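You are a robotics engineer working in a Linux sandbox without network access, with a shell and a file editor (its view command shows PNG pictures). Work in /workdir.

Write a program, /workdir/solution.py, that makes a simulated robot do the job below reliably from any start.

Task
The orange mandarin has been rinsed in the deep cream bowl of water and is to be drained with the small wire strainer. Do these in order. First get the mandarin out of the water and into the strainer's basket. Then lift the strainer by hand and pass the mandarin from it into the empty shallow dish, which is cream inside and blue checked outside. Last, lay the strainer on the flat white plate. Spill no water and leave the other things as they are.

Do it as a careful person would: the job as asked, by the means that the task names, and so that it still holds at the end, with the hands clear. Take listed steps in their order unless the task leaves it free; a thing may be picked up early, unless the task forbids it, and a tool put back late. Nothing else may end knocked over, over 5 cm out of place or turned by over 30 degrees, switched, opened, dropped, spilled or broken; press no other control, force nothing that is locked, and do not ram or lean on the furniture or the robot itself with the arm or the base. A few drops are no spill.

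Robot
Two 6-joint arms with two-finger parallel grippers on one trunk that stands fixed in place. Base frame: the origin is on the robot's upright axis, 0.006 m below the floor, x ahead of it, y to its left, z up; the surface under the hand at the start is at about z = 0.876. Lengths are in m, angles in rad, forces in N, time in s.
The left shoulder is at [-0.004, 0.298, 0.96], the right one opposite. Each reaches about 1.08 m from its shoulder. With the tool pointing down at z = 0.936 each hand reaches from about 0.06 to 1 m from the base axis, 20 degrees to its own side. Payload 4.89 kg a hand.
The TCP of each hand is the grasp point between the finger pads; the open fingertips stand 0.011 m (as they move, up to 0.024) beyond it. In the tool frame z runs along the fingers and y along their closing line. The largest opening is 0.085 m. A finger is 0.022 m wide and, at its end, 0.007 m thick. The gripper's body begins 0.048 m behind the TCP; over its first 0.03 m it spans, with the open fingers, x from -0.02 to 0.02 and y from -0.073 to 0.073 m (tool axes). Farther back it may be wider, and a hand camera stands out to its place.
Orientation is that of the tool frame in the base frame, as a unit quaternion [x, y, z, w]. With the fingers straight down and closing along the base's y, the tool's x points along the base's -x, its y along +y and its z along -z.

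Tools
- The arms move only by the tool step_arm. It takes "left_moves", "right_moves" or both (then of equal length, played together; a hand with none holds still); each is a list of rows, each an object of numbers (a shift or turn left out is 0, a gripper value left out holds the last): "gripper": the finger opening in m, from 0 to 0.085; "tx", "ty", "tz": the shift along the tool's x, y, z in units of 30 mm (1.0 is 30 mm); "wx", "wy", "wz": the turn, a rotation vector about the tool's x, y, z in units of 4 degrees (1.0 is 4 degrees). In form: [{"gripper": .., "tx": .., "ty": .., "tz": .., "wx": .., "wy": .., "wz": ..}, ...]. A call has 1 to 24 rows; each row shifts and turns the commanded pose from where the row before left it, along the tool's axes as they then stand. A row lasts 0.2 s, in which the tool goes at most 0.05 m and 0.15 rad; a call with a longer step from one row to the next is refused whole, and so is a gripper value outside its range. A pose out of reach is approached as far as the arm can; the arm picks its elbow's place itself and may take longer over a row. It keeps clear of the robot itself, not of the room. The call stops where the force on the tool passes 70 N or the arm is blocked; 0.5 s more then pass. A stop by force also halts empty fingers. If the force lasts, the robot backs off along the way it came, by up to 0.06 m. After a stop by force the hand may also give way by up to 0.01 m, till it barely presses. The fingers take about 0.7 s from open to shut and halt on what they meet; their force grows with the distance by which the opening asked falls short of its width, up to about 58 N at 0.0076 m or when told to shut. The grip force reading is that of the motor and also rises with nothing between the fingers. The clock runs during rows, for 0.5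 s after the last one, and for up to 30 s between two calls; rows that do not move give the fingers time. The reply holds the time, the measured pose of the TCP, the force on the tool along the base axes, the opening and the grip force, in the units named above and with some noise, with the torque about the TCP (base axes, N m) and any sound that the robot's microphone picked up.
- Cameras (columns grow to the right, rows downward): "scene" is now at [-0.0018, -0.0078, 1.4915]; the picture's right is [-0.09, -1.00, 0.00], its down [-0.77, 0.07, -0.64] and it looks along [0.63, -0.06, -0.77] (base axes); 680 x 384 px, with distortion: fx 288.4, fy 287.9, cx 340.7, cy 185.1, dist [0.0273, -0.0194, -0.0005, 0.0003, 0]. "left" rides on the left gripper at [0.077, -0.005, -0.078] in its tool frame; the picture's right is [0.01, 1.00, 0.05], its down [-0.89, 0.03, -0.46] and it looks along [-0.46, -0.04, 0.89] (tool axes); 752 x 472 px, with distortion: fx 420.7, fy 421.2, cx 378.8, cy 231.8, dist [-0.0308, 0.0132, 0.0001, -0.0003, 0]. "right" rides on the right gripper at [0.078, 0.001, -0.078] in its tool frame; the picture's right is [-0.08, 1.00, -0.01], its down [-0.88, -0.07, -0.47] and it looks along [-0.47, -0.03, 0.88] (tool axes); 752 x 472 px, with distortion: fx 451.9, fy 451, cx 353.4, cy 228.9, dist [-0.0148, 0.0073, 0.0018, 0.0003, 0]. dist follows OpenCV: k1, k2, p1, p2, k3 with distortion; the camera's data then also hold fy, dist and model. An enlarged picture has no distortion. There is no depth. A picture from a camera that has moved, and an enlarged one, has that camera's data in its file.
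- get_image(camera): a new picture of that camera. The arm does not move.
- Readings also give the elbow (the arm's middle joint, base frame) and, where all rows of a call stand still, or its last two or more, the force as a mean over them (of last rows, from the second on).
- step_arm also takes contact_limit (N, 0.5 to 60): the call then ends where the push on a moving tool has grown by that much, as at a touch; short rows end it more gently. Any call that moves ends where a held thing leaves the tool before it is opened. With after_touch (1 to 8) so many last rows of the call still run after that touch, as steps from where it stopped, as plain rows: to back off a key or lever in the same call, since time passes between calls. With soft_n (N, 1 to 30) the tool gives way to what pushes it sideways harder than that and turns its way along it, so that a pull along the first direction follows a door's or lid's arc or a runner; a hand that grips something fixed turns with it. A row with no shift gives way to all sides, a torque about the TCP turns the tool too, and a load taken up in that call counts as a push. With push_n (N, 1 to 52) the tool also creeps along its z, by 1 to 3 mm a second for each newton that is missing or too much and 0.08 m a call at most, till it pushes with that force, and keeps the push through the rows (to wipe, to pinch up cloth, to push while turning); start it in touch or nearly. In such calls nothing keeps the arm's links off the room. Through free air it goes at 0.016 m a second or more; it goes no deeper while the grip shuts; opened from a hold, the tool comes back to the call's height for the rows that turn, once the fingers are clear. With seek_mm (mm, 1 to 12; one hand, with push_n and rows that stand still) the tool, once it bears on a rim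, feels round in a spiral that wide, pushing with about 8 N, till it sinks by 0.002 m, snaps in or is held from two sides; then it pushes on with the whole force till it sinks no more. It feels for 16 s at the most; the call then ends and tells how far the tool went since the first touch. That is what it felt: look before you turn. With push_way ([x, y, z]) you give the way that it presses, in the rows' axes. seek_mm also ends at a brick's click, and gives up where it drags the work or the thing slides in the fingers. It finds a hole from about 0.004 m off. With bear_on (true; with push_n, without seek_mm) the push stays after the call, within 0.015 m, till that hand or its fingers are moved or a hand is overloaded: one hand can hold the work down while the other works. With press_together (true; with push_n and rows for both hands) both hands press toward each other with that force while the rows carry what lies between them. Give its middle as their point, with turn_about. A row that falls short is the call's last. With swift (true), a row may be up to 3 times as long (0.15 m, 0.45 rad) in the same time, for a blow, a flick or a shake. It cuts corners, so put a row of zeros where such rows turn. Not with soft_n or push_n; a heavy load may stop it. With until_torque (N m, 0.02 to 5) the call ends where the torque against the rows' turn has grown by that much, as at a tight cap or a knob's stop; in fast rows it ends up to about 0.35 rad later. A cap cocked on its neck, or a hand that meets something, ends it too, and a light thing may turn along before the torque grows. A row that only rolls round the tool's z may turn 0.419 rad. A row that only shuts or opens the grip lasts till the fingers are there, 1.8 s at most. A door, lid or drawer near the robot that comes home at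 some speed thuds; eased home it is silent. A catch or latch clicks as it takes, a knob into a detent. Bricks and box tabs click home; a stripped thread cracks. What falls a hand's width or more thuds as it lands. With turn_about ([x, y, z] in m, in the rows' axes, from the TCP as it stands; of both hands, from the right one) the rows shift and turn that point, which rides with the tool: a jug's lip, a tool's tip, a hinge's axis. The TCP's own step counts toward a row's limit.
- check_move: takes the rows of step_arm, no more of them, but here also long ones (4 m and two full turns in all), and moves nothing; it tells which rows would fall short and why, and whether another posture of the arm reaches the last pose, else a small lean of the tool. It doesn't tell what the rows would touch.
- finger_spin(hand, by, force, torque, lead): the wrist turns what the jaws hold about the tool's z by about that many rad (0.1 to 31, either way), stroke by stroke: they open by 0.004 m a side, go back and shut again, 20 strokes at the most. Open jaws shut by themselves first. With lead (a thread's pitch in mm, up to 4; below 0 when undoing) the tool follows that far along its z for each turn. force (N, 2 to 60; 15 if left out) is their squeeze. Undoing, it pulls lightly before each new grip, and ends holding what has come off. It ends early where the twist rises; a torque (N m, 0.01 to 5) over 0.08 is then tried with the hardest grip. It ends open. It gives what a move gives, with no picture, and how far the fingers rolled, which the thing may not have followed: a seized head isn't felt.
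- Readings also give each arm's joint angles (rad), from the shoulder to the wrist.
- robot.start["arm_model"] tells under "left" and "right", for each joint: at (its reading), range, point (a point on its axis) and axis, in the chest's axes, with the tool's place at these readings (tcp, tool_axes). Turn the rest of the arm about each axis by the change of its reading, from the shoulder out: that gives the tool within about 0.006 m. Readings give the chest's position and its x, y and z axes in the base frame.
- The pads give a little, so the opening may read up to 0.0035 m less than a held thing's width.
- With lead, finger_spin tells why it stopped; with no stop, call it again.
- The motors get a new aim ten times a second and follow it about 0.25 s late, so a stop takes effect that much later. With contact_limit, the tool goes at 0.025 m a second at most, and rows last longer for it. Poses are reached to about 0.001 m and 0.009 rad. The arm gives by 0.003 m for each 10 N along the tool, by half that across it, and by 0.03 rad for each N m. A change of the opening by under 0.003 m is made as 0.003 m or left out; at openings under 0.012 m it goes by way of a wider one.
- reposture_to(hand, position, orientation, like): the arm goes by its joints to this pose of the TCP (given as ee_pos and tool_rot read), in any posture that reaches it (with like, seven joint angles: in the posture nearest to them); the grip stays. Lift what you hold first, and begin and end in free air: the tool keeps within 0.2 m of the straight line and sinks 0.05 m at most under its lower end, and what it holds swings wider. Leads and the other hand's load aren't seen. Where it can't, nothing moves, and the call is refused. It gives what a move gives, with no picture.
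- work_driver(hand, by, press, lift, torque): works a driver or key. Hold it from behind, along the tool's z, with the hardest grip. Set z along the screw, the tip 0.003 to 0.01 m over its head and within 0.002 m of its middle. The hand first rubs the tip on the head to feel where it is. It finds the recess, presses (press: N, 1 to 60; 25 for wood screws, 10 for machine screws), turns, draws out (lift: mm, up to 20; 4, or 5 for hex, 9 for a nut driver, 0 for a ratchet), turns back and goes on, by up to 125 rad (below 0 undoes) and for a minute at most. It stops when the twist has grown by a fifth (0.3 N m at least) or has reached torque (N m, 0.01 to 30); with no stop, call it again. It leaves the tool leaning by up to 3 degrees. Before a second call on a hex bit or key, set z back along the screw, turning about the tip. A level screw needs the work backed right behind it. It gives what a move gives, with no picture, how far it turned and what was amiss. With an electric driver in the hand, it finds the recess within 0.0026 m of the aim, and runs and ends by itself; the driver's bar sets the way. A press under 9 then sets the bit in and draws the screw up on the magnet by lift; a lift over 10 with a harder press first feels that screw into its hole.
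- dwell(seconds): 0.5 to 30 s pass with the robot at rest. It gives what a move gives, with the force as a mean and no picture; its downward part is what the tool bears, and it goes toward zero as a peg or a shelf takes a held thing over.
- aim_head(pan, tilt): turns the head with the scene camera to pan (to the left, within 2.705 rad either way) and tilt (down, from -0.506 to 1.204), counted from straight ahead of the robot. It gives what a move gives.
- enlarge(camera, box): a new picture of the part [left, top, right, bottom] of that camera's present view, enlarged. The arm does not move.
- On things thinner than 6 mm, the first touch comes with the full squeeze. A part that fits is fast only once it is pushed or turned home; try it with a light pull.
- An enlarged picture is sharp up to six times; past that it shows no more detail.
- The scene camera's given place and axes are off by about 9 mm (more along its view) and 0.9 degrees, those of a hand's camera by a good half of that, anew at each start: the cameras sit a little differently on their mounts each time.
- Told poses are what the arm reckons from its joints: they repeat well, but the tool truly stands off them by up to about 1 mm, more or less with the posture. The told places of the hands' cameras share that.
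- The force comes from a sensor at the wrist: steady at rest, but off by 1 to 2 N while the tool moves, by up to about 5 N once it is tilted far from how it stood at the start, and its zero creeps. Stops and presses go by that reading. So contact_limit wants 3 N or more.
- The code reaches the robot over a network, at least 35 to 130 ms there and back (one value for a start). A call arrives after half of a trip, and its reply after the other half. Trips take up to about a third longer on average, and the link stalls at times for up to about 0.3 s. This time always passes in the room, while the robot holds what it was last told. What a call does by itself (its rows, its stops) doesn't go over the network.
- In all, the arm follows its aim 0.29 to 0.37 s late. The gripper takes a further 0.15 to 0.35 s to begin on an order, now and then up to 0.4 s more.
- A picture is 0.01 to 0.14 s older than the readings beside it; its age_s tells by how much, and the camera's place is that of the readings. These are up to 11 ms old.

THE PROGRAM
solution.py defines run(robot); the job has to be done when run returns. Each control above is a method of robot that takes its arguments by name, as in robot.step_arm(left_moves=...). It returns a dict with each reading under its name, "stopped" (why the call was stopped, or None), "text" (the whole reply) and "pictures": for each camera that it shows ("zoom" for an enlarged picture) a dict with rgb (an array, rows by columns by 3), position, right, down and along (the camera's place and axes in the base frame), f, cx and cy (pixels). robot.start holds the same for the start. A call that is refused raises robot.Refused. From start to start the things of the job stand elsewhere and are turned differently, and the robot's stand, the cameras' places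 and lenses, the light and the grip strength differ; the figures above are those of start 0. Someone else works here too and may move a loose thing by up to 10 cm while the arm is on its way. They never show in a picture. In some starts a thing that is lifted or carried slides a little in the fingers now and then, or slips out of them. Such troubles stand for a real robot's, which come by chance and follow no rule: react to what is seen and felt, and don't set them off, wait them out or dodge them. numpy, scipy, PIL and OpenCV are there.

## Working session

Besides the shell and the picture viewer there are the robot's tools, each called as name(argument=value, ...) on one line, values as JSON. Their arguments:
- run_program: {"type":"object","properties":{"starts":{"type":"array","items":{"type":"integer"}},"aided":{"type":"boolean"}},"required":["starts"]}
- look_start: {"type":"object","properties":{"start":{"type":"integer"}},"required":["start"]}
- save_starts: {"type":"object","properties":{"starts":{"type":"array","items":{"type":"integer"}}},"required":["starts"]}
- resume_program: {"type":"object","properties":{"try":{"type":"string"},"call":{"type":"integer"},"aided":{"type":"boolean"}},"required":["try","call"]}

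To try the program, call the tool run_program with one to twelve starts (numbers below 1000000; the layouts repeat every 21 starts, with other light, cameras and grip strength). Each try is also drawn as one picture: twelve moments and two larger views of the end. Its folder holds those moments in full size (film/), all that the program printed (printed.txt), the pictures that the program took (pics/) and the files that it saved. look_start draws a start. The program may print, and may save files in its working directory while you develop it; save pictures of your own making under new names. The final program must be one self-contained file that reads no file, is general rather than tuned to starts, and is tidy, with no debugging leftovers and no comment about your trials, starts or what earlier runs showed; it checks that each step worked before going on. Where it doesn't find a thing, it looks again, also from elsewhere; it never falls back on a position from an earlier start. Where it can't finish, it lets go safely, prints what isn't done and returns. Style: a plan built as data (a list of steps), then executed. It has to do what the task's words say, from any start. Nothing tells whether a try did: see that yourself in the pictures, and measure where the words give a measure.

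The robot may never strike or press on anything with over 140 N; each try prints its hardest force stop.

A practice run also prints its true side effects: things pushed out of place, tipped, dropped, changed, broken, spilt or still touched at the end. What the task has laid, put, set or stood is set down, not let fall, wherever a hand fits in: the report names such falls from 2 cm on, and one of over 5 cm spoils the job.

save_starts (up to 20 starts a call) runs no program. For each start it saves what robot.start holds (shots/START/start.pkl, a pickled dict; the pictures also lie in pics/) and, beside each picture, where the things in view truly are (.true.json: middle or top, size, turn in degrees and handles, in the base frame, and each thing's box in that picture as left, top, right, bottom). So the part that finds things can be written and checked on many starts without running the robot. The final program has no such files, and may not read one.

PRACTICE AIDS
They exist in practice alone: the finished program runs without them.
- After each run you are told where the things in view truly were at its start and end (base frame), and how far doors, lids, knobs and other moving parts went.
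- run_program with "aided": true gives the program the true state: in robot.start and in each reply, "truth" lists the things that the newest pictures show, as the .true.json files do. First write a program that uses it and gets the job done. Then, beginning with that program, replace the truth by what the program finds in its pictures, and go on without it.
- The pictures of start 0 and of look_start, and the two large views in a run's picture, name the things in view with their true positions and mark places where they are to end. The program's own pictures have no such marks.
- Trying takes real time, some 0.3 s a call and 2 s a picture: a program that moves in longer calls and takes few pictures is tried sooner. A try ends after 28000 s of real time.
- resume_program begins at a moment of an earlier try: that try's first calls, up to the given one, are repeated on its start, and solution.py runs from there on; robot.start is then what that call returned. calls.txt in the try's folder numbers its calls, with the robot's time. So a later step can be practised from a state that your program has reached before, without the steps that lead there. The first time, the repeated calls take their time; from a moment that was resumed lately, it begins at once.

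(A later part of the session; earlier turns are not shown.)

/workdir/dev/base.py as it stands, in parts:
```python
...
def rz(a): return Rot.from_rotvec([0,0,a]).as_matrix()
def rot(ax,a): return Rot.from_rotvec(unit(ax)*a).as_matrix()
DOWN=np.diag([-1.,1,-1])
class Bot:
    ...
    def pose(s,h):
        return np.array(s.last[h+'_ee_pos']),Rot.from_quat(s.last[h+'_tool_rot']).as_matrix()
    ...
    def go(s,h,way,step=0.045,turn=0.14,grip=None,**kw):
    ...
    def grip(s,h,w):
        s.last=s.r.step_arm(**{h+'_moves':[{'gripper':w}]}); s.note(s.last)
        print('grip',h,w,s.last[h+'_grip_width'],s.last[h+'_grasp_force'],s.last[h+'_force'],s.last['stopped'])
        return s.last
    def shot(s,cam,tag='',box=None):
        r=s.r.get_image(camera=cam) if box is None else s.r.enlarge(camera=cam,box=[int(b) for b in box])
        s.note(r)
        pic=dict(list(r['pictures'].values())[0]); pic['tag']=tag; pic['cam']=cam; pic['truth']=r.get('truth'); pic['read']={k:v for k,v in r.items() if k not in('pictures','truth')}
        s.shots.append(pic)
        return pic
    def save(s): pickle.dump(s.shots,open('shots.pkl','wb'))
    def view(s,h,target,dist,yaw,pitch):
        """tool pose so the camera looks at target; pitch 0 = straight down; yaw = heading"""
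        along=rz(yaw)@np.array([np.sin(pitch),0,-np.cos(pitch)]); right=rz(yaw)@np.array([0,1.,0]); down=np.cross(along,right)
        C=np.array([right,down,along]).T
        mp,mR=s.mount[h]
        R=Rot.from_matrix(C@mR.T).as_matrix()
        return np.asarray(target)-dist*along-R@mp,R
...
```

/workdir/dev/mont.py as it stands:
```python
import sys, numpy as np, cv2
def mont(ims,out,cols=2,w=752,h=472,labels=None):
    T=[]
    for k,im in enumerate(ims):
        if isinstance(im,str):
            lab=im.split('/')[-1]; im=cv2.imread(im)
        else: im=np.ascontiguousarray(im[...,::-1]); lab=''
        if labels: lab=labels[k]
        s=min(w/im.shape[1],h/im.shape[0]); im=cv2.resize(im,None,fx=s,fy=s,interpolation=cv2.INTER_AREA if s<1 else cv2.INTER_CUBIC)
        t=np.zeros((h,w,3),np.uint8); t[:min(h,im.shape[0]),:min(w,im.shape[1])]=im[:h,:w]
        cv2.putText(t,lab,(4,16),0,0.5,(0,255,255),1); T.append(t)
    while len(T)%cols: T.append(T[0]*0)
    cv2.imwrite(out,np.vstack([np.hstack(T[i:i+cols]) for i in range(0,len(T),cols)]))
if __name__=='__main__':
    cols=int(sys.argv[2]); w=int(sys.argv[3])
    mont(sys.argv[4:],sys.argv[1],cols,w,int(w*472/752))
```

View /tmp/a.png

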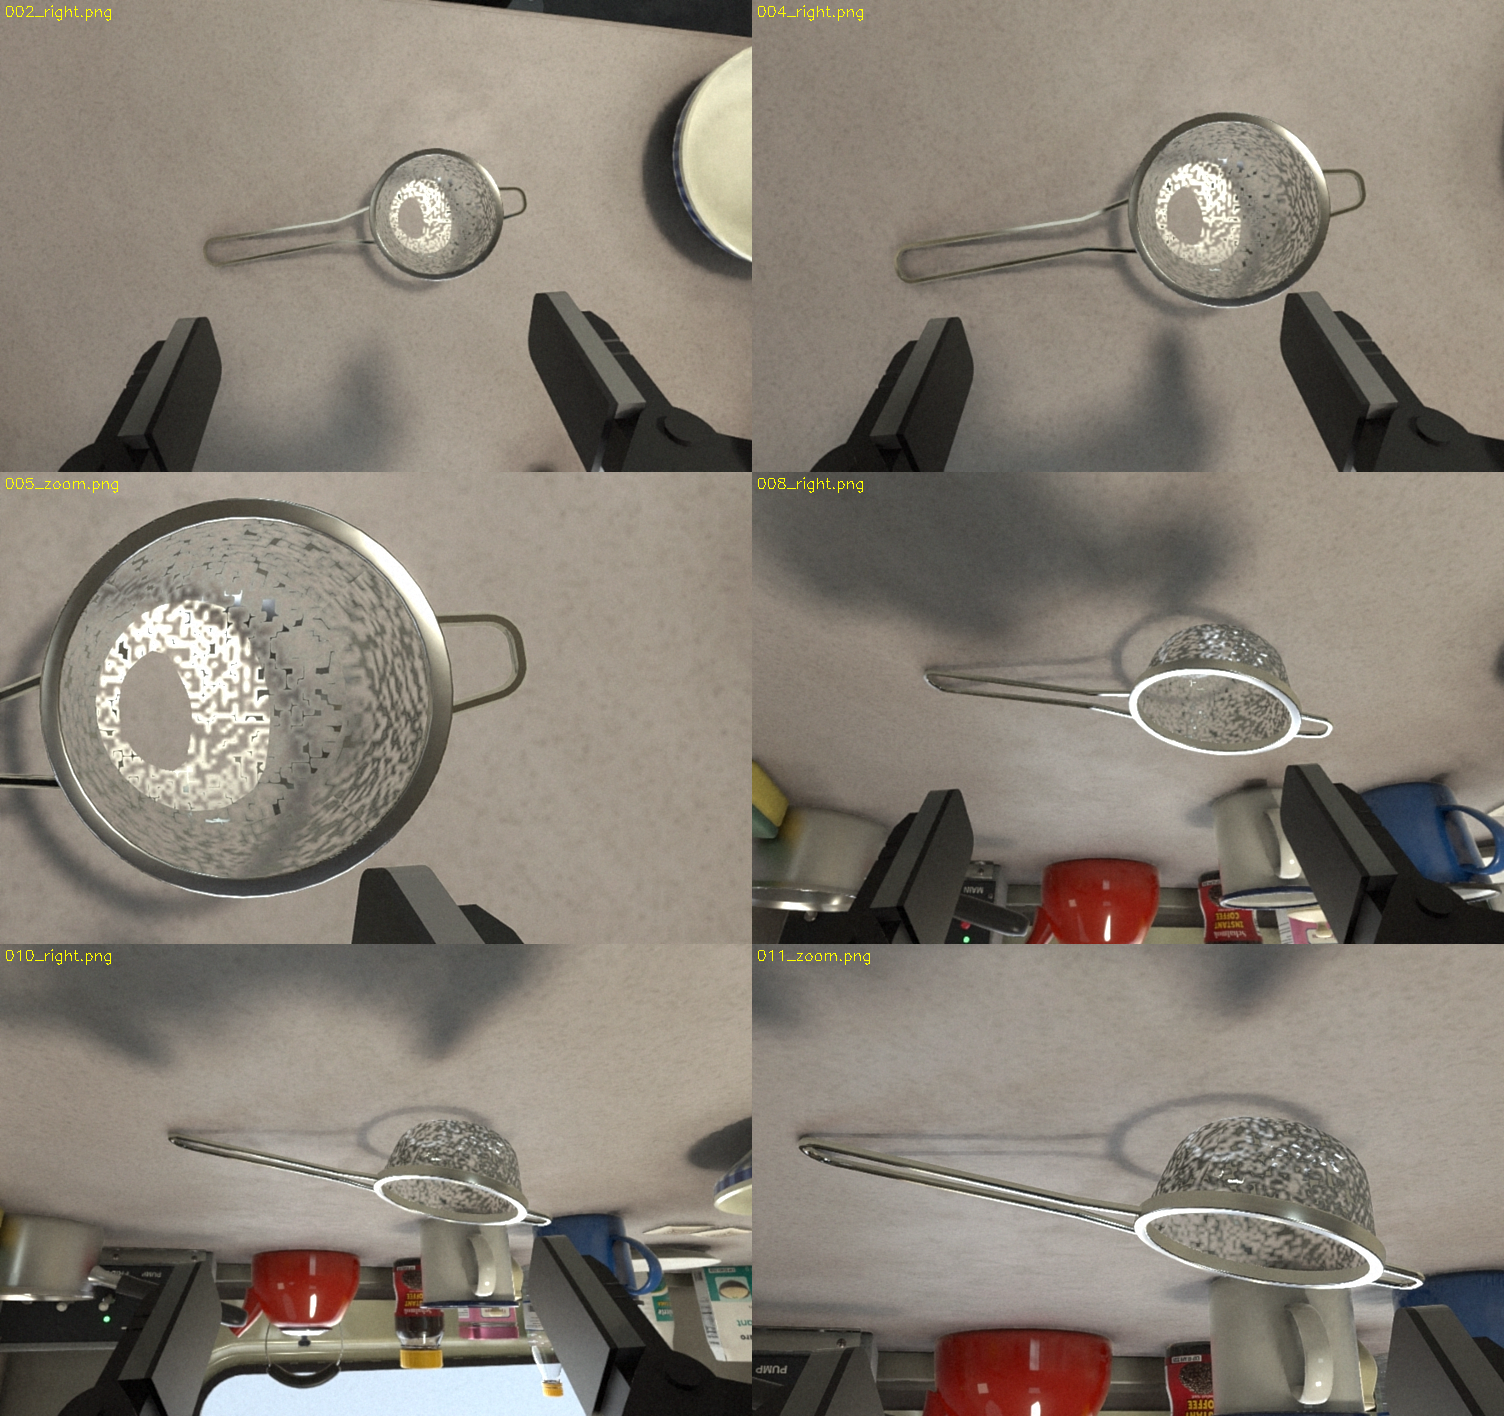

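View /tmp/b.png

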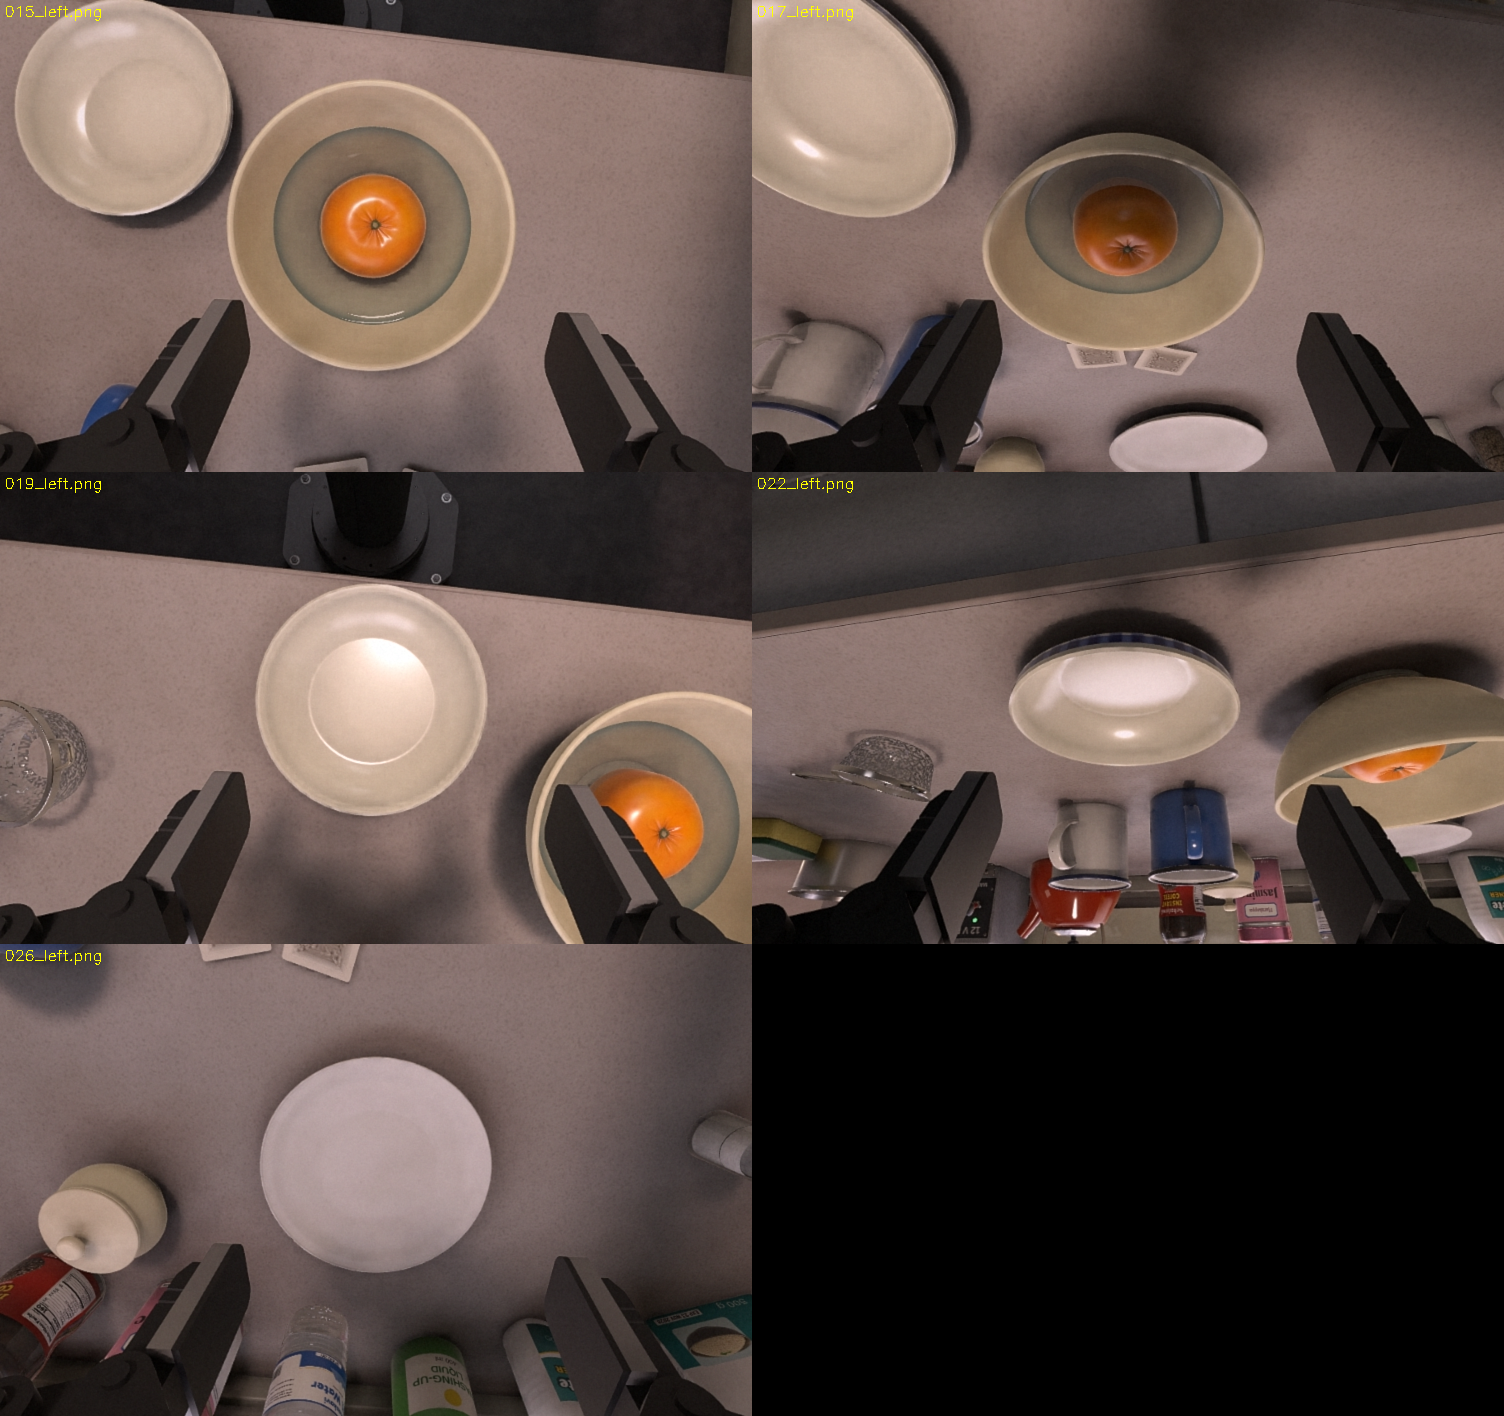

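```bash
cd /workdir && cat > dev/e2.py <<'E'
def show(b,*names):
    for n in names:
        t=b.T[n]; print('   ',n,t['centre'],t.get('size'),'yaw',t.get('yaw'),'tilt',t.get('tilt'),t.get('foot_top_z'))
def sframe(S):
    y=np.radians(S['yaw']); c=np.array(S['centre']); z=S['foot_top_z'][0]
    R=rz(y)@rot([0,1,0],-np.radians(13.7))
    o=c+rz(y)@[0.048,0,0]; o[2]=z+0.036
    return o,R,z
def run(robot):
    b=Bot(robot)
    o,S,z=sframe(b.T['tea strainer'])
    m=np.array(b.T['mandarin']['centre'])
    b.go('right',[b.view('right',o,0.33,1.2,0.9)])
    b.go('left',[(m+[0,0,0.12],DOWN)])
    b.go('left',[(m+[0,0,0.012],DOWN)],step=0.02)
    b.shot('left')
    b.grip('left',0.068); b.grip('left',0.059)
    b.shot('left'); show(b,'mandarin')
    b.go('left',[(m+[0,0,0.10],DOWN)],step=0.015)
    b.shot('left'); show(b,'mandarin')
    Q=rz(-0.9)@DOWN
    b.go('left',[([o[0],o[1],m[2]+0.1],Q)],step=0.03)
    b.shot('left'); show(b,'mandarin')
    b.go('left',[(o+[0,0,0.05],Q)],step=0.02)
    b.shot('right'); show(b,'mandarin','tea strainer')
    b.go('left',[(o+[0,0,0.012],Q)],step=0.002,contact_limit=3)
    b.shot('right'); show(b,'mandarin','tea strainer')
    b.grip('left',0.08)
    b.shot('right'); show(b,'mandarin','tea strainer')
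    b.go('left',[(o+[0,0,0.15],Q)],step=0.02)
    robot.dwell(seconds=3)
    b.shot('right',box=[230,150,480,310]); show(b,'mandarin','tea strainer')
    d=np.array(b.T['checked dish']['centre'])
    b.go('left',[b.view('left',d+[0,0,0.03],0.35,-0.6,0.9)])
    yaw=np.arctan2(S[1,0],S[0,0])
    G=rz(yaw)@rot([0,1,0],-np.radians(40))@np.diag([1.,-1,-1])
    g=o+S@[-0.075,0,-0.001]-G[:,2]*0.013
    b.go('right',[(g+[0,0,0.2],rz(-0.3)@DOWN),(g-G[:,2]*0.06,G)],grip=0.04)
    b.shot('right')
    b.go('right',[(g,G)],step=0.005,contact_limit=5)
    b.shot('right')
    b.grip('right',0.0)
    b.shot('right'); show(b,'mandarin','tea strainer')
    b.go('right',[(g+[0,0,0.06],G)],step=0.01)
    b.shot('right'); show(b,'mandarin','tea strainer')
    # tool in strainer frame
    tp=S.T@(g-o); tR=S.T@G
    for th in range(0,121,10):
        S2=rz(yaw)@rot([0,1,0],np.radians(th))
        t=np.radians(th)
        low=max(0.045*np.sin(t),0.02*np.sin(t)+0.031*np.cos(t))
        o2=np.array([d[0],d[1],z+0.014+low+(0.02 if th<20 else 0)])-rz(yaw)@[0.015,0,0]
        b.go('right',[(o2+S2@tp,S2@tR)],step=0.015,turn=0.05)
        b.shot('left'); print(th); show(b,'mandarin','tea strainer')
    b.save()
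E
cat dev/base.py dev/e2.py > solution.py
```

```text
(no output)
```

run_program(starts=[0], aided=true)

```text
start 0: the program ran to its end; ended at 64 s after 55 calls; force stops 0; side effects: strainer is still touched; picture: runs/004_start0/film.png
truly, at the start (base frame, m): mandarin middle [0.522, 0.158, 0.907], turned -112.0 degrees; tea strainer middle [0.492, -0.244, 0.9], turned 100.0 degrees; checked dish middle [0.45, 0.006, 0.891], turned 119.0 degrees; side plate middle [0.885, 0.234, 0.886], turned -120.0 degrees; sponge middle [0.639, -0.53, 0.892]; enamel mug middle [0.68, -0.111, 0.916], turned -171.0 degrees; milk pan middle [0.773, -0.453, 0.924], turned 85.0 degrees; cereal bowl middle [0.522, 0.158, 0.91], turned -112.0 degrees; linen drawer middle [0.518, -0.287, 0.746], slid to 0.0 (shut 0.0, open 0.36); main switch middle [0.914, -0.406, 0.945], turned to 48.0 degrees (shut 0.0, open 48.0); water pump switch middle [0.909, -0.451, 0.945], turned to 48.0 degrees (shut 0.0, open 48.0); enamel mug middle [0.669, 0.007, 0.916], turned 168.0 degrees; fridge switch middle [0.904, -0.496, 0.945], turned to 48.0 degrees (shut 0.0, open 48.0)
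truly, at the end (base frame, m): mandarin middle [0.446, 0.037, 0.903], turned -178.0 degrees; tea strainer middle [0.455, -0.02, 0.978], turned -94.0 degrees; checked dish middle [0.449, 0.014, 0.891], turned 119.0 degrees; side plate middle [0.885, 0.234, 0.886], turned -120.0 degrees; cereal bowl middle [0.522, 0.158, 0.91], turned -112.0 degrees; enamel mug middle [0.669, 0.007, 0.916], turned 168.0 degrees; enamel mug middle [0.68, -0.111, 0.916], turned -171.0 degrees; tea bag middle [0.703, 0.133, 0.879]; tea bag middle [0.713, 0.197, 0.879]; linen drawer middle [0.518, -0.287, 0.746], slid to 0.0 (shut 0.0, open 0.36)
truly, parts that move: linen drawer slides from 0 (shut) to 360 (open) mm: 0 at the start, 0 to 0 on the way, 0 at the end; main switch turns from 0 (shut) to 48 (open) degrees: 48 at the start, 48 to 48 on the way, 48 at the end; water pump switch turns from 0 (shut) to 48 (open) degrees: 48 at the start, 48 to 48 on the way, 48 at the end; fridge switch turns from 0 (shut) to 48 (open) degrees: 48 at the start, 48 to 48 on the way, 48 at the end; utensil drawer slides from 0 (shut) to 360 (open) mm: 0 at the start, 0 to 0 on the way, 0 at the end
0.001, 0.935] [0.062, 0.062, 0.046] yaw -167.0 tilt 52 [0.892, 0.978]
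    tea strainer [0.459, -0.044, 0.955] [0.184, 0.065, 0.047] yaw 101.0 tilt 55 [0.865, 1.045]
go right t 54.8 err [0.0001 0.0004 0.0001] F [0.7, -0.9, -0.8] M [0.07, 0.06, -0.03] w 0.018 57.6 []
50
    mandarin [0.452, 0.003, 0.932] [0.062, 0.062, 0.046] yaw -170.0 tilt 64 [0.89, 0.975]
    tea strainer [0.458, -0.038, 0.96] [0.184, 0.065, 0.047] yaw 100.0 tilt 65 [0.866, 1.054]
go right t 56.4 err [-0.0004  0.0003  0.0003] F [1.6, -0.7, 0.2] M [0.09, 0.16, -0.08] w 0.018 57.5 []
60
    mandarin [0.451, 0.043, 0.907] [0.062, 0.062, 0.046] yaw 178.0 tilt 159 [0.872, 0.943]
    tea strainer [0.456, -0.031, 0.969] [0.184, 0.065, 0.047] yaw 102.0 tilt 75 [0.873, 1.065]
go right t 58.0 err [ 0.0003  0.0002 -0.0005] F [2.8, -0.7, 0.8] M [0.17, 0.29, -0.26] w 0.018 57.8 []
70
    mandarin [0.446, 0.037, 0.903] [0.062, 0.062, 0.046] yaw -178.0 tilt 177 [0.879, 0.928]
    tea strainer [0.455, -0.024, 0.975] [0.184, 0.065, 0.047] yaw 106.0 tilt 85 [0.88, 1.069]
go right t 59.6 err [ 0.0012 -0.0051 -0.0009] F [2.9, -1.1, 1.7] M [0.29, 0.28, -0.27] w 0.018 57.8 []
80
    mandarin [0.446, 0.037, 0.903] [0.062, 0.062, 0.046] yaw -178.0 tilt 177 [0.879, 0.928]
    tea strainer [0.455, -0.02, 0.978] [0.184, 0.065, 0.047] yaw -94.0 tilt 92 [0.885, 1.071]
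go right t 60.6 err [ 0.0036 -0.0191 -0.0009] F [2.9, -1.1, 1.6] M [0.27, 0.27, -0.26] w 0.018 57.8 []
90
    mandarin [0.446, 0.037, 0.903] [0.062, 0.062, 0.046] yaw -178.0 tilt 177 [0.879, 0.928]
    tea strainer [0.455, -0.02, 0.978] [0.184, 0.065, 0.047] yaw -94.0 tilt 92 [0.885, 1.071]
go right t 61.6 err [ 0.0061 -0.0328  0.0029] F [3.0, -1.1, 1.6] M [0.28, 0.28, -0.27] w 0.018 57.7 []
100
    mandarin [0.446, 0.037, 0.903] [0.062, 0.062, 0.046] yaw -178.0 tilt 177 [0.879, 0.928]
    tea strainer [0.455, -0.02, 0.978] [0.184, 0.065, 0.047] yaw -94.0 tilt 92 [0.885, 1.071]
go right t 62.6 err [ 0.0083 -0.0457  0.0104] F [2.9, -1.1, 1.4] M [0.25, 0.27, -0.27] w 0.018 57.5 []
110
    mandarin [0.446, 0.037, 0.903] [0.062, 0.062, 0.046] yaw -178.0 tilt 177 [0.879, 0.928]
    tea strainer [0.455, -0.02, 0.978] [0.184, 0.065, 0.047] yaw -94.0 tilt 92 [0.885, 1.071]
go right t 63.6 err [ 0.0104 -0.0575  0.0213] F [3.0, -1.0, 1.7] M [0.28, 0.27, -0.27] w 0.018 57.9 []
120
    mandarin [0.446, 0.037, 0.903] [0.062, 0.062, 0.046] yaw -178.0 tilt 177 [0.879, 0.928]
    tea strainer [0.455, -0.02, 0.978] [0.184, 0.065, 0.047] yaw -94.0 tilt 92 [0.885, 1.071]
```

```bash
cd /workdir && head -75 runs/004_start0/printed.txt | cut -c1-170; P=runs/004_start0/pics; F=($(ls $P/*.png | tail -n +4)); python3 dev/mont.py /tmp/a.png 4 376 ${F[@]:0:20}
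```

```text
go right t 2.7 err [0.0005 0.0003 0.0001] F [0.1, 0.7, -0.7] M [-0.06, 0.01, 0.01] w 0.0852 0.0 []
go left t 4.6 err [ 0.0003  0.     -0.0002] F [-0.1, -0.4, 0.7] M [0.05, -0.03, 0.01] w 0.0852 0.1 []
go left t 6.5 err [ 0.0006 -0.0001 -0.0001] F [-0.2, -0.7, 0.2] M [0.12, -0.04, 0.01] w 0.0852 0.1 []
grip left 0.068 0.0684 0.0 [-0.3, -0.5, 0.5] None
grip left 0.059 0.0648 1.9 [-0.1, -0.7, 0.1] stopped in row 1 (left hand): the held thing left the tool; the commanded pose is now the measured one
    mandarin [0.522, 0.158, 0.907] [0.062, 0.062, 0.046] yaw -112.0 tilt 0 [0.884, 0.93]
go left t 11.9 err [ 0.0001 -0.0001 -0.0007] F [0.2, -0.1, -1.7] M [0.01, 0.02, -0.01] w 0.06 1.9 []
    mandarin [0.522, 0.158, 0.994] [0.062, 0.062, 0.046] yaw -112.0 tilt 0 [0.971, 1.017]
go left t 15.1 err [-0.0005 -0.0002  0.0013] F [-0.1, 0.0, -0.2] M [0.0, -0.01, 0.01] w 0.06 2.2 []
    mandarin [0.483, -0.197, 0.996] [0.062, 0.062, 0.046] yaw -163.0 tilt 1 [0.972, 1.019]
go left t 16.5 err [0.0002 0.0003 0.0001] F [1.0, -0.8, -0.7] M [0.12, 0.16, 0.02] w 0.06 1.8 []
    mandarin [0.484, -0.196, 0.95] [0.062, 0.062, 0.046] yaw -164.0 tilt 0 [0.926, 0.973]
    tea strainer [0.492, -0.244, 0.9] [0.184, 0.065, 0.047] yaw 100.0 tilt 0 [0.876, 0.923]
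stopped stopped in row 16 (left hand): the force on the tool changed by as much as was asked; the commanded pose now lies on the row's line, as far along as the tool got
go left t 20.4 err [ 0.0007 -0.0006  0.0122] F [-0.5, -0.9, 0.2] M [0.11, -0.02, 0.01] w 0.06 2.5 []
    mandarin [0.484, -0.197, 0.924] [0.062, 0.062, 0.046] yaw -164.0 tilt 1 [0.9, 0.948]
    tea strainer [0.491, -0.241, 0.904] [0.184, 0.065, 0.047] yaw 99.0 tilt 5 [0.871, 0.936]
grip left 0.08 0.08 0.2 [-0.3, -0.6, 0.1] None
    mandarin [0.486, -0.197, 0.925] [0.062, 0.062, 0.046] yaw -163.0 tilt 4 [0.899, 0.951]
    tea strainer [0.491, -0.24, 0.9] [0.184, 0.065, 0.047] yaw 98.0 tilt 3 [0.873, 0.928]
go left t 24.2 err [ 0.      0.0006 -0.0005] F [0.3, -0.6, -0.7] M [0.07, 0.03, 0.0] w 0.0796 0.1 []
    mandarin [0.486, -0.197, 0.925] [0.062, 0.062, 0.046] yaw -163.0 tilt 4 [0.899, 0.951]
    tea strainer [0.491, -0.24, 0.9] [0.184, 0.065, 0.047] yaw 98.0 tilt 3 [0.873, 0.928]
go left t 31.1 err [ 0.0009 -0.0001  0.0004] F [1.1, 0.4, 0.0] M [-0.03, 0.14, -0.05] w 0.08 0.1 []
go right t 36.1 err [ 0.0003 -0.0006  0.0001] F [0.0, 0.4, -0.1] M [-0.07, 0.0, 0.0] w 0.0404 0.0 []
go right t 39.6 err [-0.0006  0.0004 -0.0007] F [0.2, 0.0, 0.0] M [-0.01, 0.01, 0.01] w 0.0404 0.2 []
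grip right 0.0 0.018 57.7 [0.6, 0.2, 0.0] None
    mandarin [0.484, -0.197, 0.925] [0.062, 0.062, 0.046] yaw -161.0 tilt 4 [0.899, 0.95]
    tea strainer [0.491, -0.24, 0.9] [0.184, 0.065, 0.047] yaw 100.0 tilt 2 [0.873, 0.927]
go right t 43.4 err [-0.0002  0.0004 -0.0002] F [0.2, 0.1, -2.1] M [-0.04, 0.02, 0.0] w 0.018 57.9 []
    mandarin [0.484, -0.197, 0.985] [0.062, 0.062, 0.046] yaw -161.0 tilt 4 [0.96, 1.011]
    tea strainer [0.491, -0.24, 0.961] [0.184, 0.065, 0.047] yaw 100.0 tilt 2 [0.934, 0.988]
go right t 46.8 err [ 0.0007 -0.0003  0.0002] F [-0.3, 0.2, -1.6] M [-0.09, -0.05, -0.01] w 0.018 57.7 []
0
    mandarin [0.454, -0.007, 0.955] [0.062, 0.062, 0.046] yaw -162.0 tilt 12 [0.924, 0.985]
    tea strainer [0.461, -0.054, 0.941] [0.184, 0.065, 0.047] yaw 100.0 tilt 15 [0.894, 0.989]
go right t 48.4 err [0.0003 0.0002 0.0007] F [-0.3, 0.1, -1.8] M [-0.08, -0.06, -0.04] w 0.018 58.0 []
10
    mandarin [0.453, -0.004, 0.958] [0.062, 0.062, 0.046] yaw -163.0 tilt 22 [0.922, 0.994]
    tea strainer [0.46, -0.053, 0.952] [0.184, 0.065, 0.047] yaw 101.0 tilt 25 [0.891, 1.014]
go right t 50.0 err [ 0.0006 -0.0001 -0.0009] F [-0.2, -0.1, -1.1] M [-0.08, -0.05, -0.01] w 0.018 58.2 []
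20
    mandarin [0.453, -0.002, 0.937] [0.062, 0.062, 0.046] yaw -164.0 tilt 32 [0.898, 0.977]
    tea strainer [0.46, -0.051, 0.941] [0.184, 0.065, 0.047] yaw 101.0 tilt 35 [0.868, 1.014]
go right t 51.6 err [-0.0011 -0.0003  0.0008] F [0.2, -0.2, -1.1] M [-0.04, 0.0, 0.0] w 0.018 57.5 []
30
    mandarin [0.451, 0.0, 0.938] [0.062, 0.062, 0.046] yaw -166.0 tilt 42 [0.896, 0.98]
    tea strainer [0.458, -0.048, 0.95] [0.184, 0.065, 0.047] yaw 101.0 tilt 45 [0.867, 1.033]
go right t 53.2 err [ 0.0003 -0.0003 -0.0006] F [0.6, -0.4, -1.6] M [-0.04, 0.06, -0.03] w 0.018 57.7 []
40
    mandarin [0.452, 0.001, 0.935] [0.062, 0.062, 0.046] yaw -167.0 tilt 52 [0.892, 0.978]
    tea strainer [0.459, -0.044, 0.955] [0.184, 0.065, 0.047] yaw 101.0 tilt 55 [0.865, 1.045]
go right t 54.8 err [0.0001 0.0004 0.0001] F [0.7, -0.9, -0.8] M [0.07, 0.06, -0.03] w 0.018 57.6 []
50
    mandarin [0.452, 0.003, 0.932] [0.062, 0.062, 0.046] yaw -170.0 tilt 64 [0.89, 0.975]
    tea strainer [0.458, -0.038, 0.96] [0.184, 0.065, 0.047] yaw 100.0 tilt 65 [0.866, 1.054]
go right t 56.4 err [-0.0004  0.0003  0.0003] F [1.6, -0.7, 0.2] M [0.09, 0.16, -0.08] w 0.018 57.5 []
60
    mandarin [0.451, 0.043, 0.907] [0.062, 0.062, 0.046] yaw 178.0 tilt 159 [0.872, 0.943]
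    tea strainer [0.456, -0.031, 0.969] [0.184, 0.065, 0.047] yaw 102.0 tilt 75 [0.873, 1.065]
go right t 58.0 err [ 0.0003  0.0002 -0.0005] F [2.8, -0.7, 0.8] M [0.17, 0.29, -0.26] w 0.018 57.8 []
70
    mandarin [0.446, 0.037, 0.903] [0.062, 0.062, 0.046] yaw -178.0 tilt 177 [0.879, 0.928]
    tea strainer [0.455, -0.024, 0.975] [0.184, 0.065, 0.047] yaw 106.0 tilt 85 [0.88, 1.069]
go right t 59.6 err [ 0.0012 -0.0051 -0.0009] F [2.9, -1.1, 1.7] M [0.29, 0.28, -0.27] w 0.018 57.8 []
80
    mandarin [0.446, 0.037, 0.903] [0.062, 0.062, 0.046] yaw -178.0 tilt 177 [0.879, 0.928]
    tea strainer [0.455, -0.02, 0.978] [0.184, 0.065, 0.047] yaw -94.0 tilt 92 [0.885, 1.071]
go right t 60.6 err [ 0.0036 -0.0191 -0.0009] F [2.9, -1.1, 1.6] M [0.27, 0.27, -0.26] w 0.018 57.8 []
90
    mandarin [0.446, 0.037, 0.903] [0.062, 0.062, 0.046] yaw -178.0 tilt 177 [0.879, 0.928]
    tea strainer [0.455, -0.02, 0.978] [0.184, 0.065, 0.047] yaw -94.0 tilt 92 [0.885, 1.071]
go right t 61.6 err [ 0.0061 -0.0328  0.0029] F [3.0, -1.1, 1.6] M [0.28, 0.28, -0.27] w 0.018 57.7 []
100
    mandarin [0.446, 0.037, 0.903] [0.062, 0.062, 0.046] yaw -178.0 tilt 177 [0.879, 0.928]
```

View /tmp/a.png

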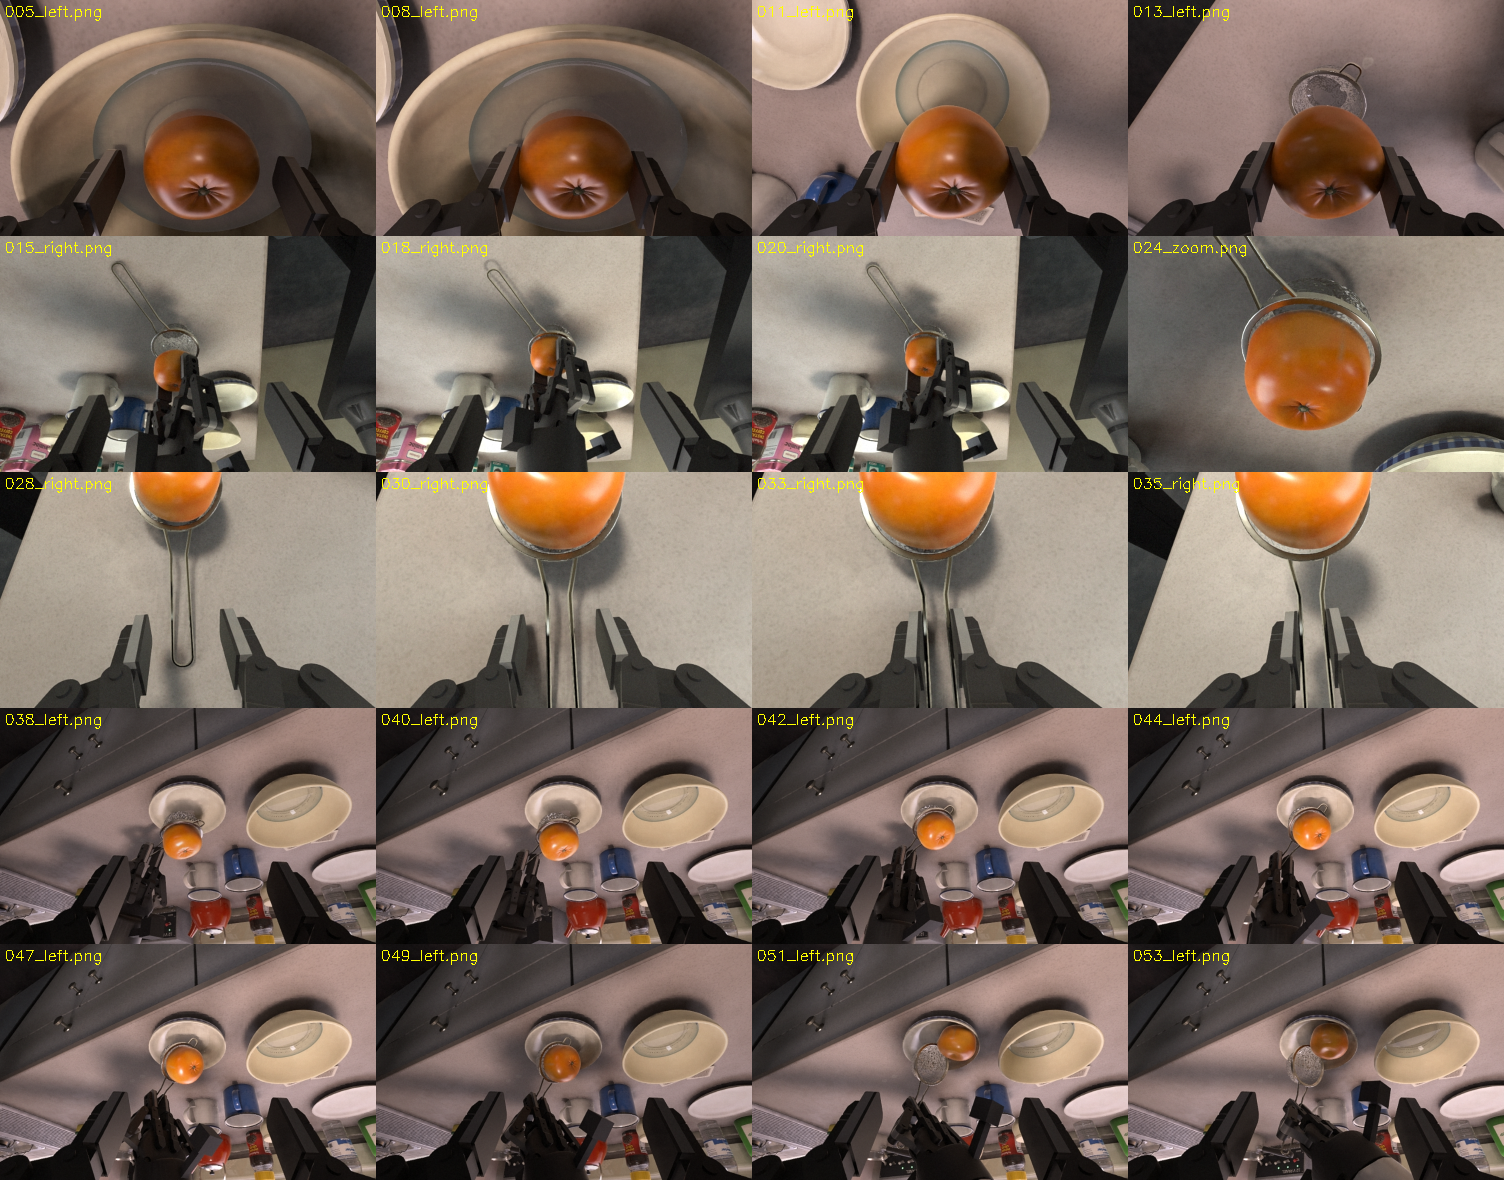

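```bash
cd /workdir && cat > dev/e3.py <<'E'
def show(b,*names):
    for n in names:
        t=b.T[n]; print('   ',n,t['centre'],t.get('size'),'yaw',t.get('yaw'),'tilt',t.get('tilt'),t.get('foot_top_z'))
def run(robot):
    b=Bot(robot)
    z=b.T['tea strainer']['foot_top_z'][0]
    b.go('left',[([0.4,0.42,1.2],DOWN)]); b.go('right',[([0.4,-0.42,1.2],DOWN)])
    robot.aim_head(pan=0,tilt=0.1); b.shot('scene')
    robot.aim_head(pan=0.9,tilt=0.3); b.shot('scene')
    robot.aim_head(pan=-0.9,tilt=0.3); b.shot('scene')
    robot.aim_head(pan=0.05,tilt=0.82); b.shot('scene')
    m=np.array(b.T['mandarin']['centre'])
    b.go('left',[(m+[0,0,0.12],DOWN)])
    b.go('left',[(m+[0,0,0.008],DOWN)],step=0.02)
    for w in [0.07,0.066,0.063,0.060,0.057,0.054,0.07,0.0595,0.07,0.059,0.07,0.058]:
        r=b.grip('left',w)
        r=robot.dwell(seconds=0.6); print('      ',r['left_grip_width'],r['left_grasp_force'])
    b.grip('left',0.08)
    b.go('left',[(m+[0,0,0.2],DOWN)],step=0.02)
    b.shot('left'); show(b,'mandarin')
    for w in (0.085,0.06,0.04,0.018,0.0):
        b.go('right',[([0.42,-0.38,z+0.04],DOWN)])
        b.grip('right',w)
        b.go('right',[([0.42,-0.38,z],DOWN)],step=0.002,contact_limit=4)
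        print(w,'tcp above',b.pose('right')[0][2]-z)
    b.go('right',[([0.42,-0.38,z+0.14],DOWN)])
    b.shot('right',box=[20,250,300,472])
    b.shot('right',box=[470,250,750,472])
    b.save()
E
cat dev/base.py dev/e3.py > solution.py
```

```text
(no output)
```

run_program(starts=[0], aided=true)

```text
start 0: the program ran to its end; ended at 79 s after 57 calls; force stops 0; side effects: none; picture: runs/005_start0/film.png
truly, at the start (base frame, m): mandarin middle [0.522, 0.158, 0.907], turned -112.0 degrees; tea strainer middle [0.492, -0.244, 0.9], turned 100.0 degrees; checked dish middle [0.45, 0.006, 0.891], turned 119.0 degrees; side plate middle [0.885, 0.234, 0.886], turned -120.0 degrees; sponge middle [0.639, -0.53, 0.892]; enamel mug middle [0.68, -0.111, 0.916], turned -171.0 degrees; milk pan middle [0.773, -0.453, 0.924], turned 85.0 degrees; cereal bowl middle [0.522, 0.158, 0.91], turned -112.0 degrees; linen drawer middle [0.518, -0.287, 0.746], slid to 0.0 (shut 0.0, open 0.36); main switch middle [0.914, -0.406, 0.945], turned to 48.0 degrees (shut 0.0, open 48.0); water pump switch middle [0.909, -0.451, 0.945], turned to 48.0 degrees (shut 0.0, open 48.0); enamel mug middle [0.669, 0.007, 0.916], turned 168.0 degrees; fridge switch middle [0.904, -0.496, 0.945], turned to 48.0 degrees (shut 0.0, open 48.0)
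truly, at the end (base frame, m): mandarin middle [0.522, 0.158, 0.907], turned -112.0 degrees; tea strainer middle [0.492, -0.244, 0.9], turned 100.0 degrees; checked dish middle [0.45, 0.006, 0.891], turned 119.0 degrees; side plate middle [0.885, 0.234, 0.886], turned -120.0 degrees; cereal bowl middle [0.522, 0.159, 0.91], turned -112.0 degrees; tea bag middle [0.703, 0.133, 0.879]; sponge middle [0.639, -0.53, 0.892]; enamel mug middle [0.669, 0.007, 0.916], turned 168.0 degrees; tea bag middle [0.713, 0.197, 0.879]; linen drawer middle [0.518, -0.287, 0.746], slid to 0.0 (shut 0.0, open 0.36); enamel mug middle [0.68, -0.111, 0.916], turned -171.0 degrees; milk pan middle [0.773, -0.453, 0.924], turned 85.0 degrees; draining board middle [0.546, -0.73, 0.881], turned -96.0 degrees; utensil drawer middle [0.594, 0.384, 0.746], slid to 0.0 (shut 0.0, open 0.36); sugar bowl lid middle [0.913, 0.018, 0.947], turned -110.0 degrees
truly, parts that move: linen drawer slides from 0 (shut) to 360 (open) mm: 0 at the start, 0 to 0 on the way, 0 at the end; main switch turns from 0 (shut) to 48 (open) degrees: 48 at the start, 48 to 48 on the way, 48 at the end; water pump switch turns from 0 (shut) to 48 (open) degrees: 48 at the start, 48 to 48 on the way, 48 at the end; fridge switch turns from 0 (shut) to 48 (open) degrees: 48 at the start, 48 to 48 on the way, 48 at the end; utensil drawer slides from 0 (shut) to 360 (open) mm: 0 at the start, 0 to 0 on the way, 0 at the end
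   mandarin [0.522, 0.158, 0.907] [0.062, 0.062, 0.046] yaw -112.0 tilt 0 [0.884, 0.93]
go right t 52.2 err [-0.0004 -0.0008  0.0003] F [-0.4, -0.1, 0.3] M [0.01, -0.07, 0.03] w 0.0852 0.0 []
grip right 0.085 0.0852 0.0 [0.0, -0.1, 0.2] None
stopped stopped in row 18 (right hand): the force on the tool changed by as much as was asked; the commanded pose now lies on the row's line, as far along as the tool got
go right t 57.2 err [-0.0002 -0.0008  0.011 ] F [-0.1, 0.5, 0.1] M [-0.06, -0.03, -0.01] w 0.0852 0.1 []
0.085 tcp above 0.01100000000000001
go right t 58.1 err [-0.0002 -0.0001 -0.0002] F [0.3, 0.1, -0.8] M [-0.02, 0.04, -0.04] w 0.0852 0.1 []
grip right 0.06 0.0604 0.1 [0.1, 0.0, -0.4] None
stopped stopped in row 13 (right hand): the force on the tool changed by as much as was asked; the commanded pose now lies on the row's line, as far along as the tool got
go right t 62.7 err [-0.0002  0.0001  0.019 ] F [0.2, 0.4, 0.6] M [-0.04, 0.02, 0.01] w 0.0604 0.1 []
0.06 tcp above 0.019000000000000017
go right t 63.6 err [0.     0.0001 0.    ] F [-0.2, 0.2, -0.8] M [-0.05, -0.04, 0.01] w 0.0604 0.0 []
grip right 0.04 0.0404 0.0 [-0.2, 0.2, -0.6] None
stopped stopped in row 12 (right hand): the force on the tool changed by as much as was asked; the commanded pose now lies on the row's line, as far along as the tool got
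go right t 68.0 err [-0.0001 -0.0002  0.0224] F [-0.4, 0.1, 0.6] M [0.0, -0.04, 0.01] w 0.0404 0.0 []
0.04 tcp above 0.022399999999999975
go right t 68.9 err [0.0003 0.     0.0003] F [-0.1, -0.1, -0.3] M [0.03, -0.02, -0.01] w 0.0404 0.1 []
grip right 0.018 0.0184 0.0 [-0.4, 0.1, -0.4] None
stopped stopped in row 10 (right hand): the force on the tool changed by as much as was asked; the commanded pose now lies on the row's line, as far along as the tool got
go right t 72.9 err [ 0.0005 -0.0001  0.0241] F [-0.2, 0.2, 1.0] M [-0.04, -0.02, 0.01] w 0.0184 0.0 []
0.018 tcp above 0.02410000000000001
go right t 73.8 err [ 0.0001  0.0001 -0.0003] F [-0.1, 0.1, -0.1] M [-0.05, -0.01, -0.01] w 0.0184 0.0 []
grip right 0.0 0.0 43.2 [-0.3, 0.0, -0.2] None
stopped stopped in row 10 (right hand): the force on the tool changed by as much as was asked; the commanded pose now lies on the row's line, as far along as the tool got
go right t 77.7 err [0.     0.0001 0.0238] F [0.0, 0.1, 0.3] M [-0.01, 0.0, 0.01] w 0.0 43.3 []
0.0 tcp above 0.023800000000000043
go right t 79.0 err [-0.0006  0.0001  0.0004] F [0.0, 0.0, -0.8] M [-0.01, -0.01, -0.01] w 0.0 42.5 []
```

```bash
cd /workdir && R=$(ls -d runs/* | tail -1); head -36 $R/printed.txt | cut -c1-150; F=($(ls $R/pics/*.png | tail -n +4)); python3 dev/mont.py /tmp/a.png 2 680 ${F[@]:0:4} ${F[@]: -2}
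```

```text
go left t 2.3 err [ 0.     -0.0005 -0.0001] F [-0.2, -0.6, 0.9] M [0.09, -0.03, 0.02] w 0.0852 0.1 []
go right t 4.0 err [-0.0004  0.0005  0.0001] F [0.4, 0.2, -0.6] M [-0.01, 0.06, 0.01] w 0.0852 0.1 []
go left t 14.1 err [-0.0002 -0.0004  0.0004] F [-0.2, -0.7, -0.6] M [0.1, -0.04, 0.0] w 0.0852 0.0 []
go left t 16.0 err [ 0.0008 -0.0002  0.0001] F [0.1, -1.0, -0.1] M [0.14, 0.01, 0.02] w 0.0852 0.0 []
grip left 0.07 0.0704 0.1 [0.0, -1.0, 0.0] None
       0.0704 0.1
grip left 0.066 0.0664 0.2 [0.2, -1.1, 0.1] None
       0.0664 0.1
grip left 0.063 0.0632 0.0 [0.0, -1.0, 0.0] None
       0.0632 0.0
grip left 0.06 0.0604 0.7 [0.1, -1.2, 0.3] None
       0.0604 0.5
grip left 0.057 0.0588 8.9 [0.4, -1.1, 1.5] None
       0.0584 8.6
grip left 0.054 0.0576 20.3 [-0.1, -1.1, 3.0] None
       0.0576 20.2
grip left 0.07 0.0704 0.0 [0.4, 0.1, 0.2] None
       0.0704 0.1
grip left 0.0595 0.06 2.6 [-0.1, 0.3, 0.4] None
       0.06 1.6
grip left 0.07 0.07 0.0 [0.2, 0.2, 0.1] None
       0.07 0.0
grip left 0.059 0.0596 2.9 [0.3, 0.2, 0.8] None
       0.0596 3.1
grip left 0.07 0.0704 0.1 [0.2, 0.3, 0.1] None
       0.0704 0.0
grip left 0.058 0.0576 28.0 [0.4, -0.3, 3.3] None
       0.0588 1.5
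grip left 0.08 0.0808 0.1 [0.2, 0.1, -0.3] None
go left t 50.0 err [-0.0006 -0.0009  0.0002] F [-0.2, -0.8, -0.2] M [0.11, -0.02, 0.0] w 0.0808 0.1 []
    mandarin [0.522, 0.158, 0.907] [0.062, 0.062, 0.046] yaw -112.0 tilt 0 [0.884, 0.93]
go right t 52.2 err [-0.0004 -0.0008  0.0003] F [-0.4, -0.1, 0.3] M [0.01, -0.07, 0.03] w 0.0852 0.0 []
grip right 0.085 0.0852 0.0 [0.0, -0.1, 0.2] None
stopped stopped in row 18 (right hand): the force on the tool changed by as much as was asked; the commanded pose now lies on the row's line, as far a
go right t 57.2 err [-0.0002 -0.0008  0.011 ] F [-0.1, 0.5, 0.1] M [-0.06, -0.03, -0.01] w 0.0852 0.1 []
0.085 tcp above 0.01100000000000001
```

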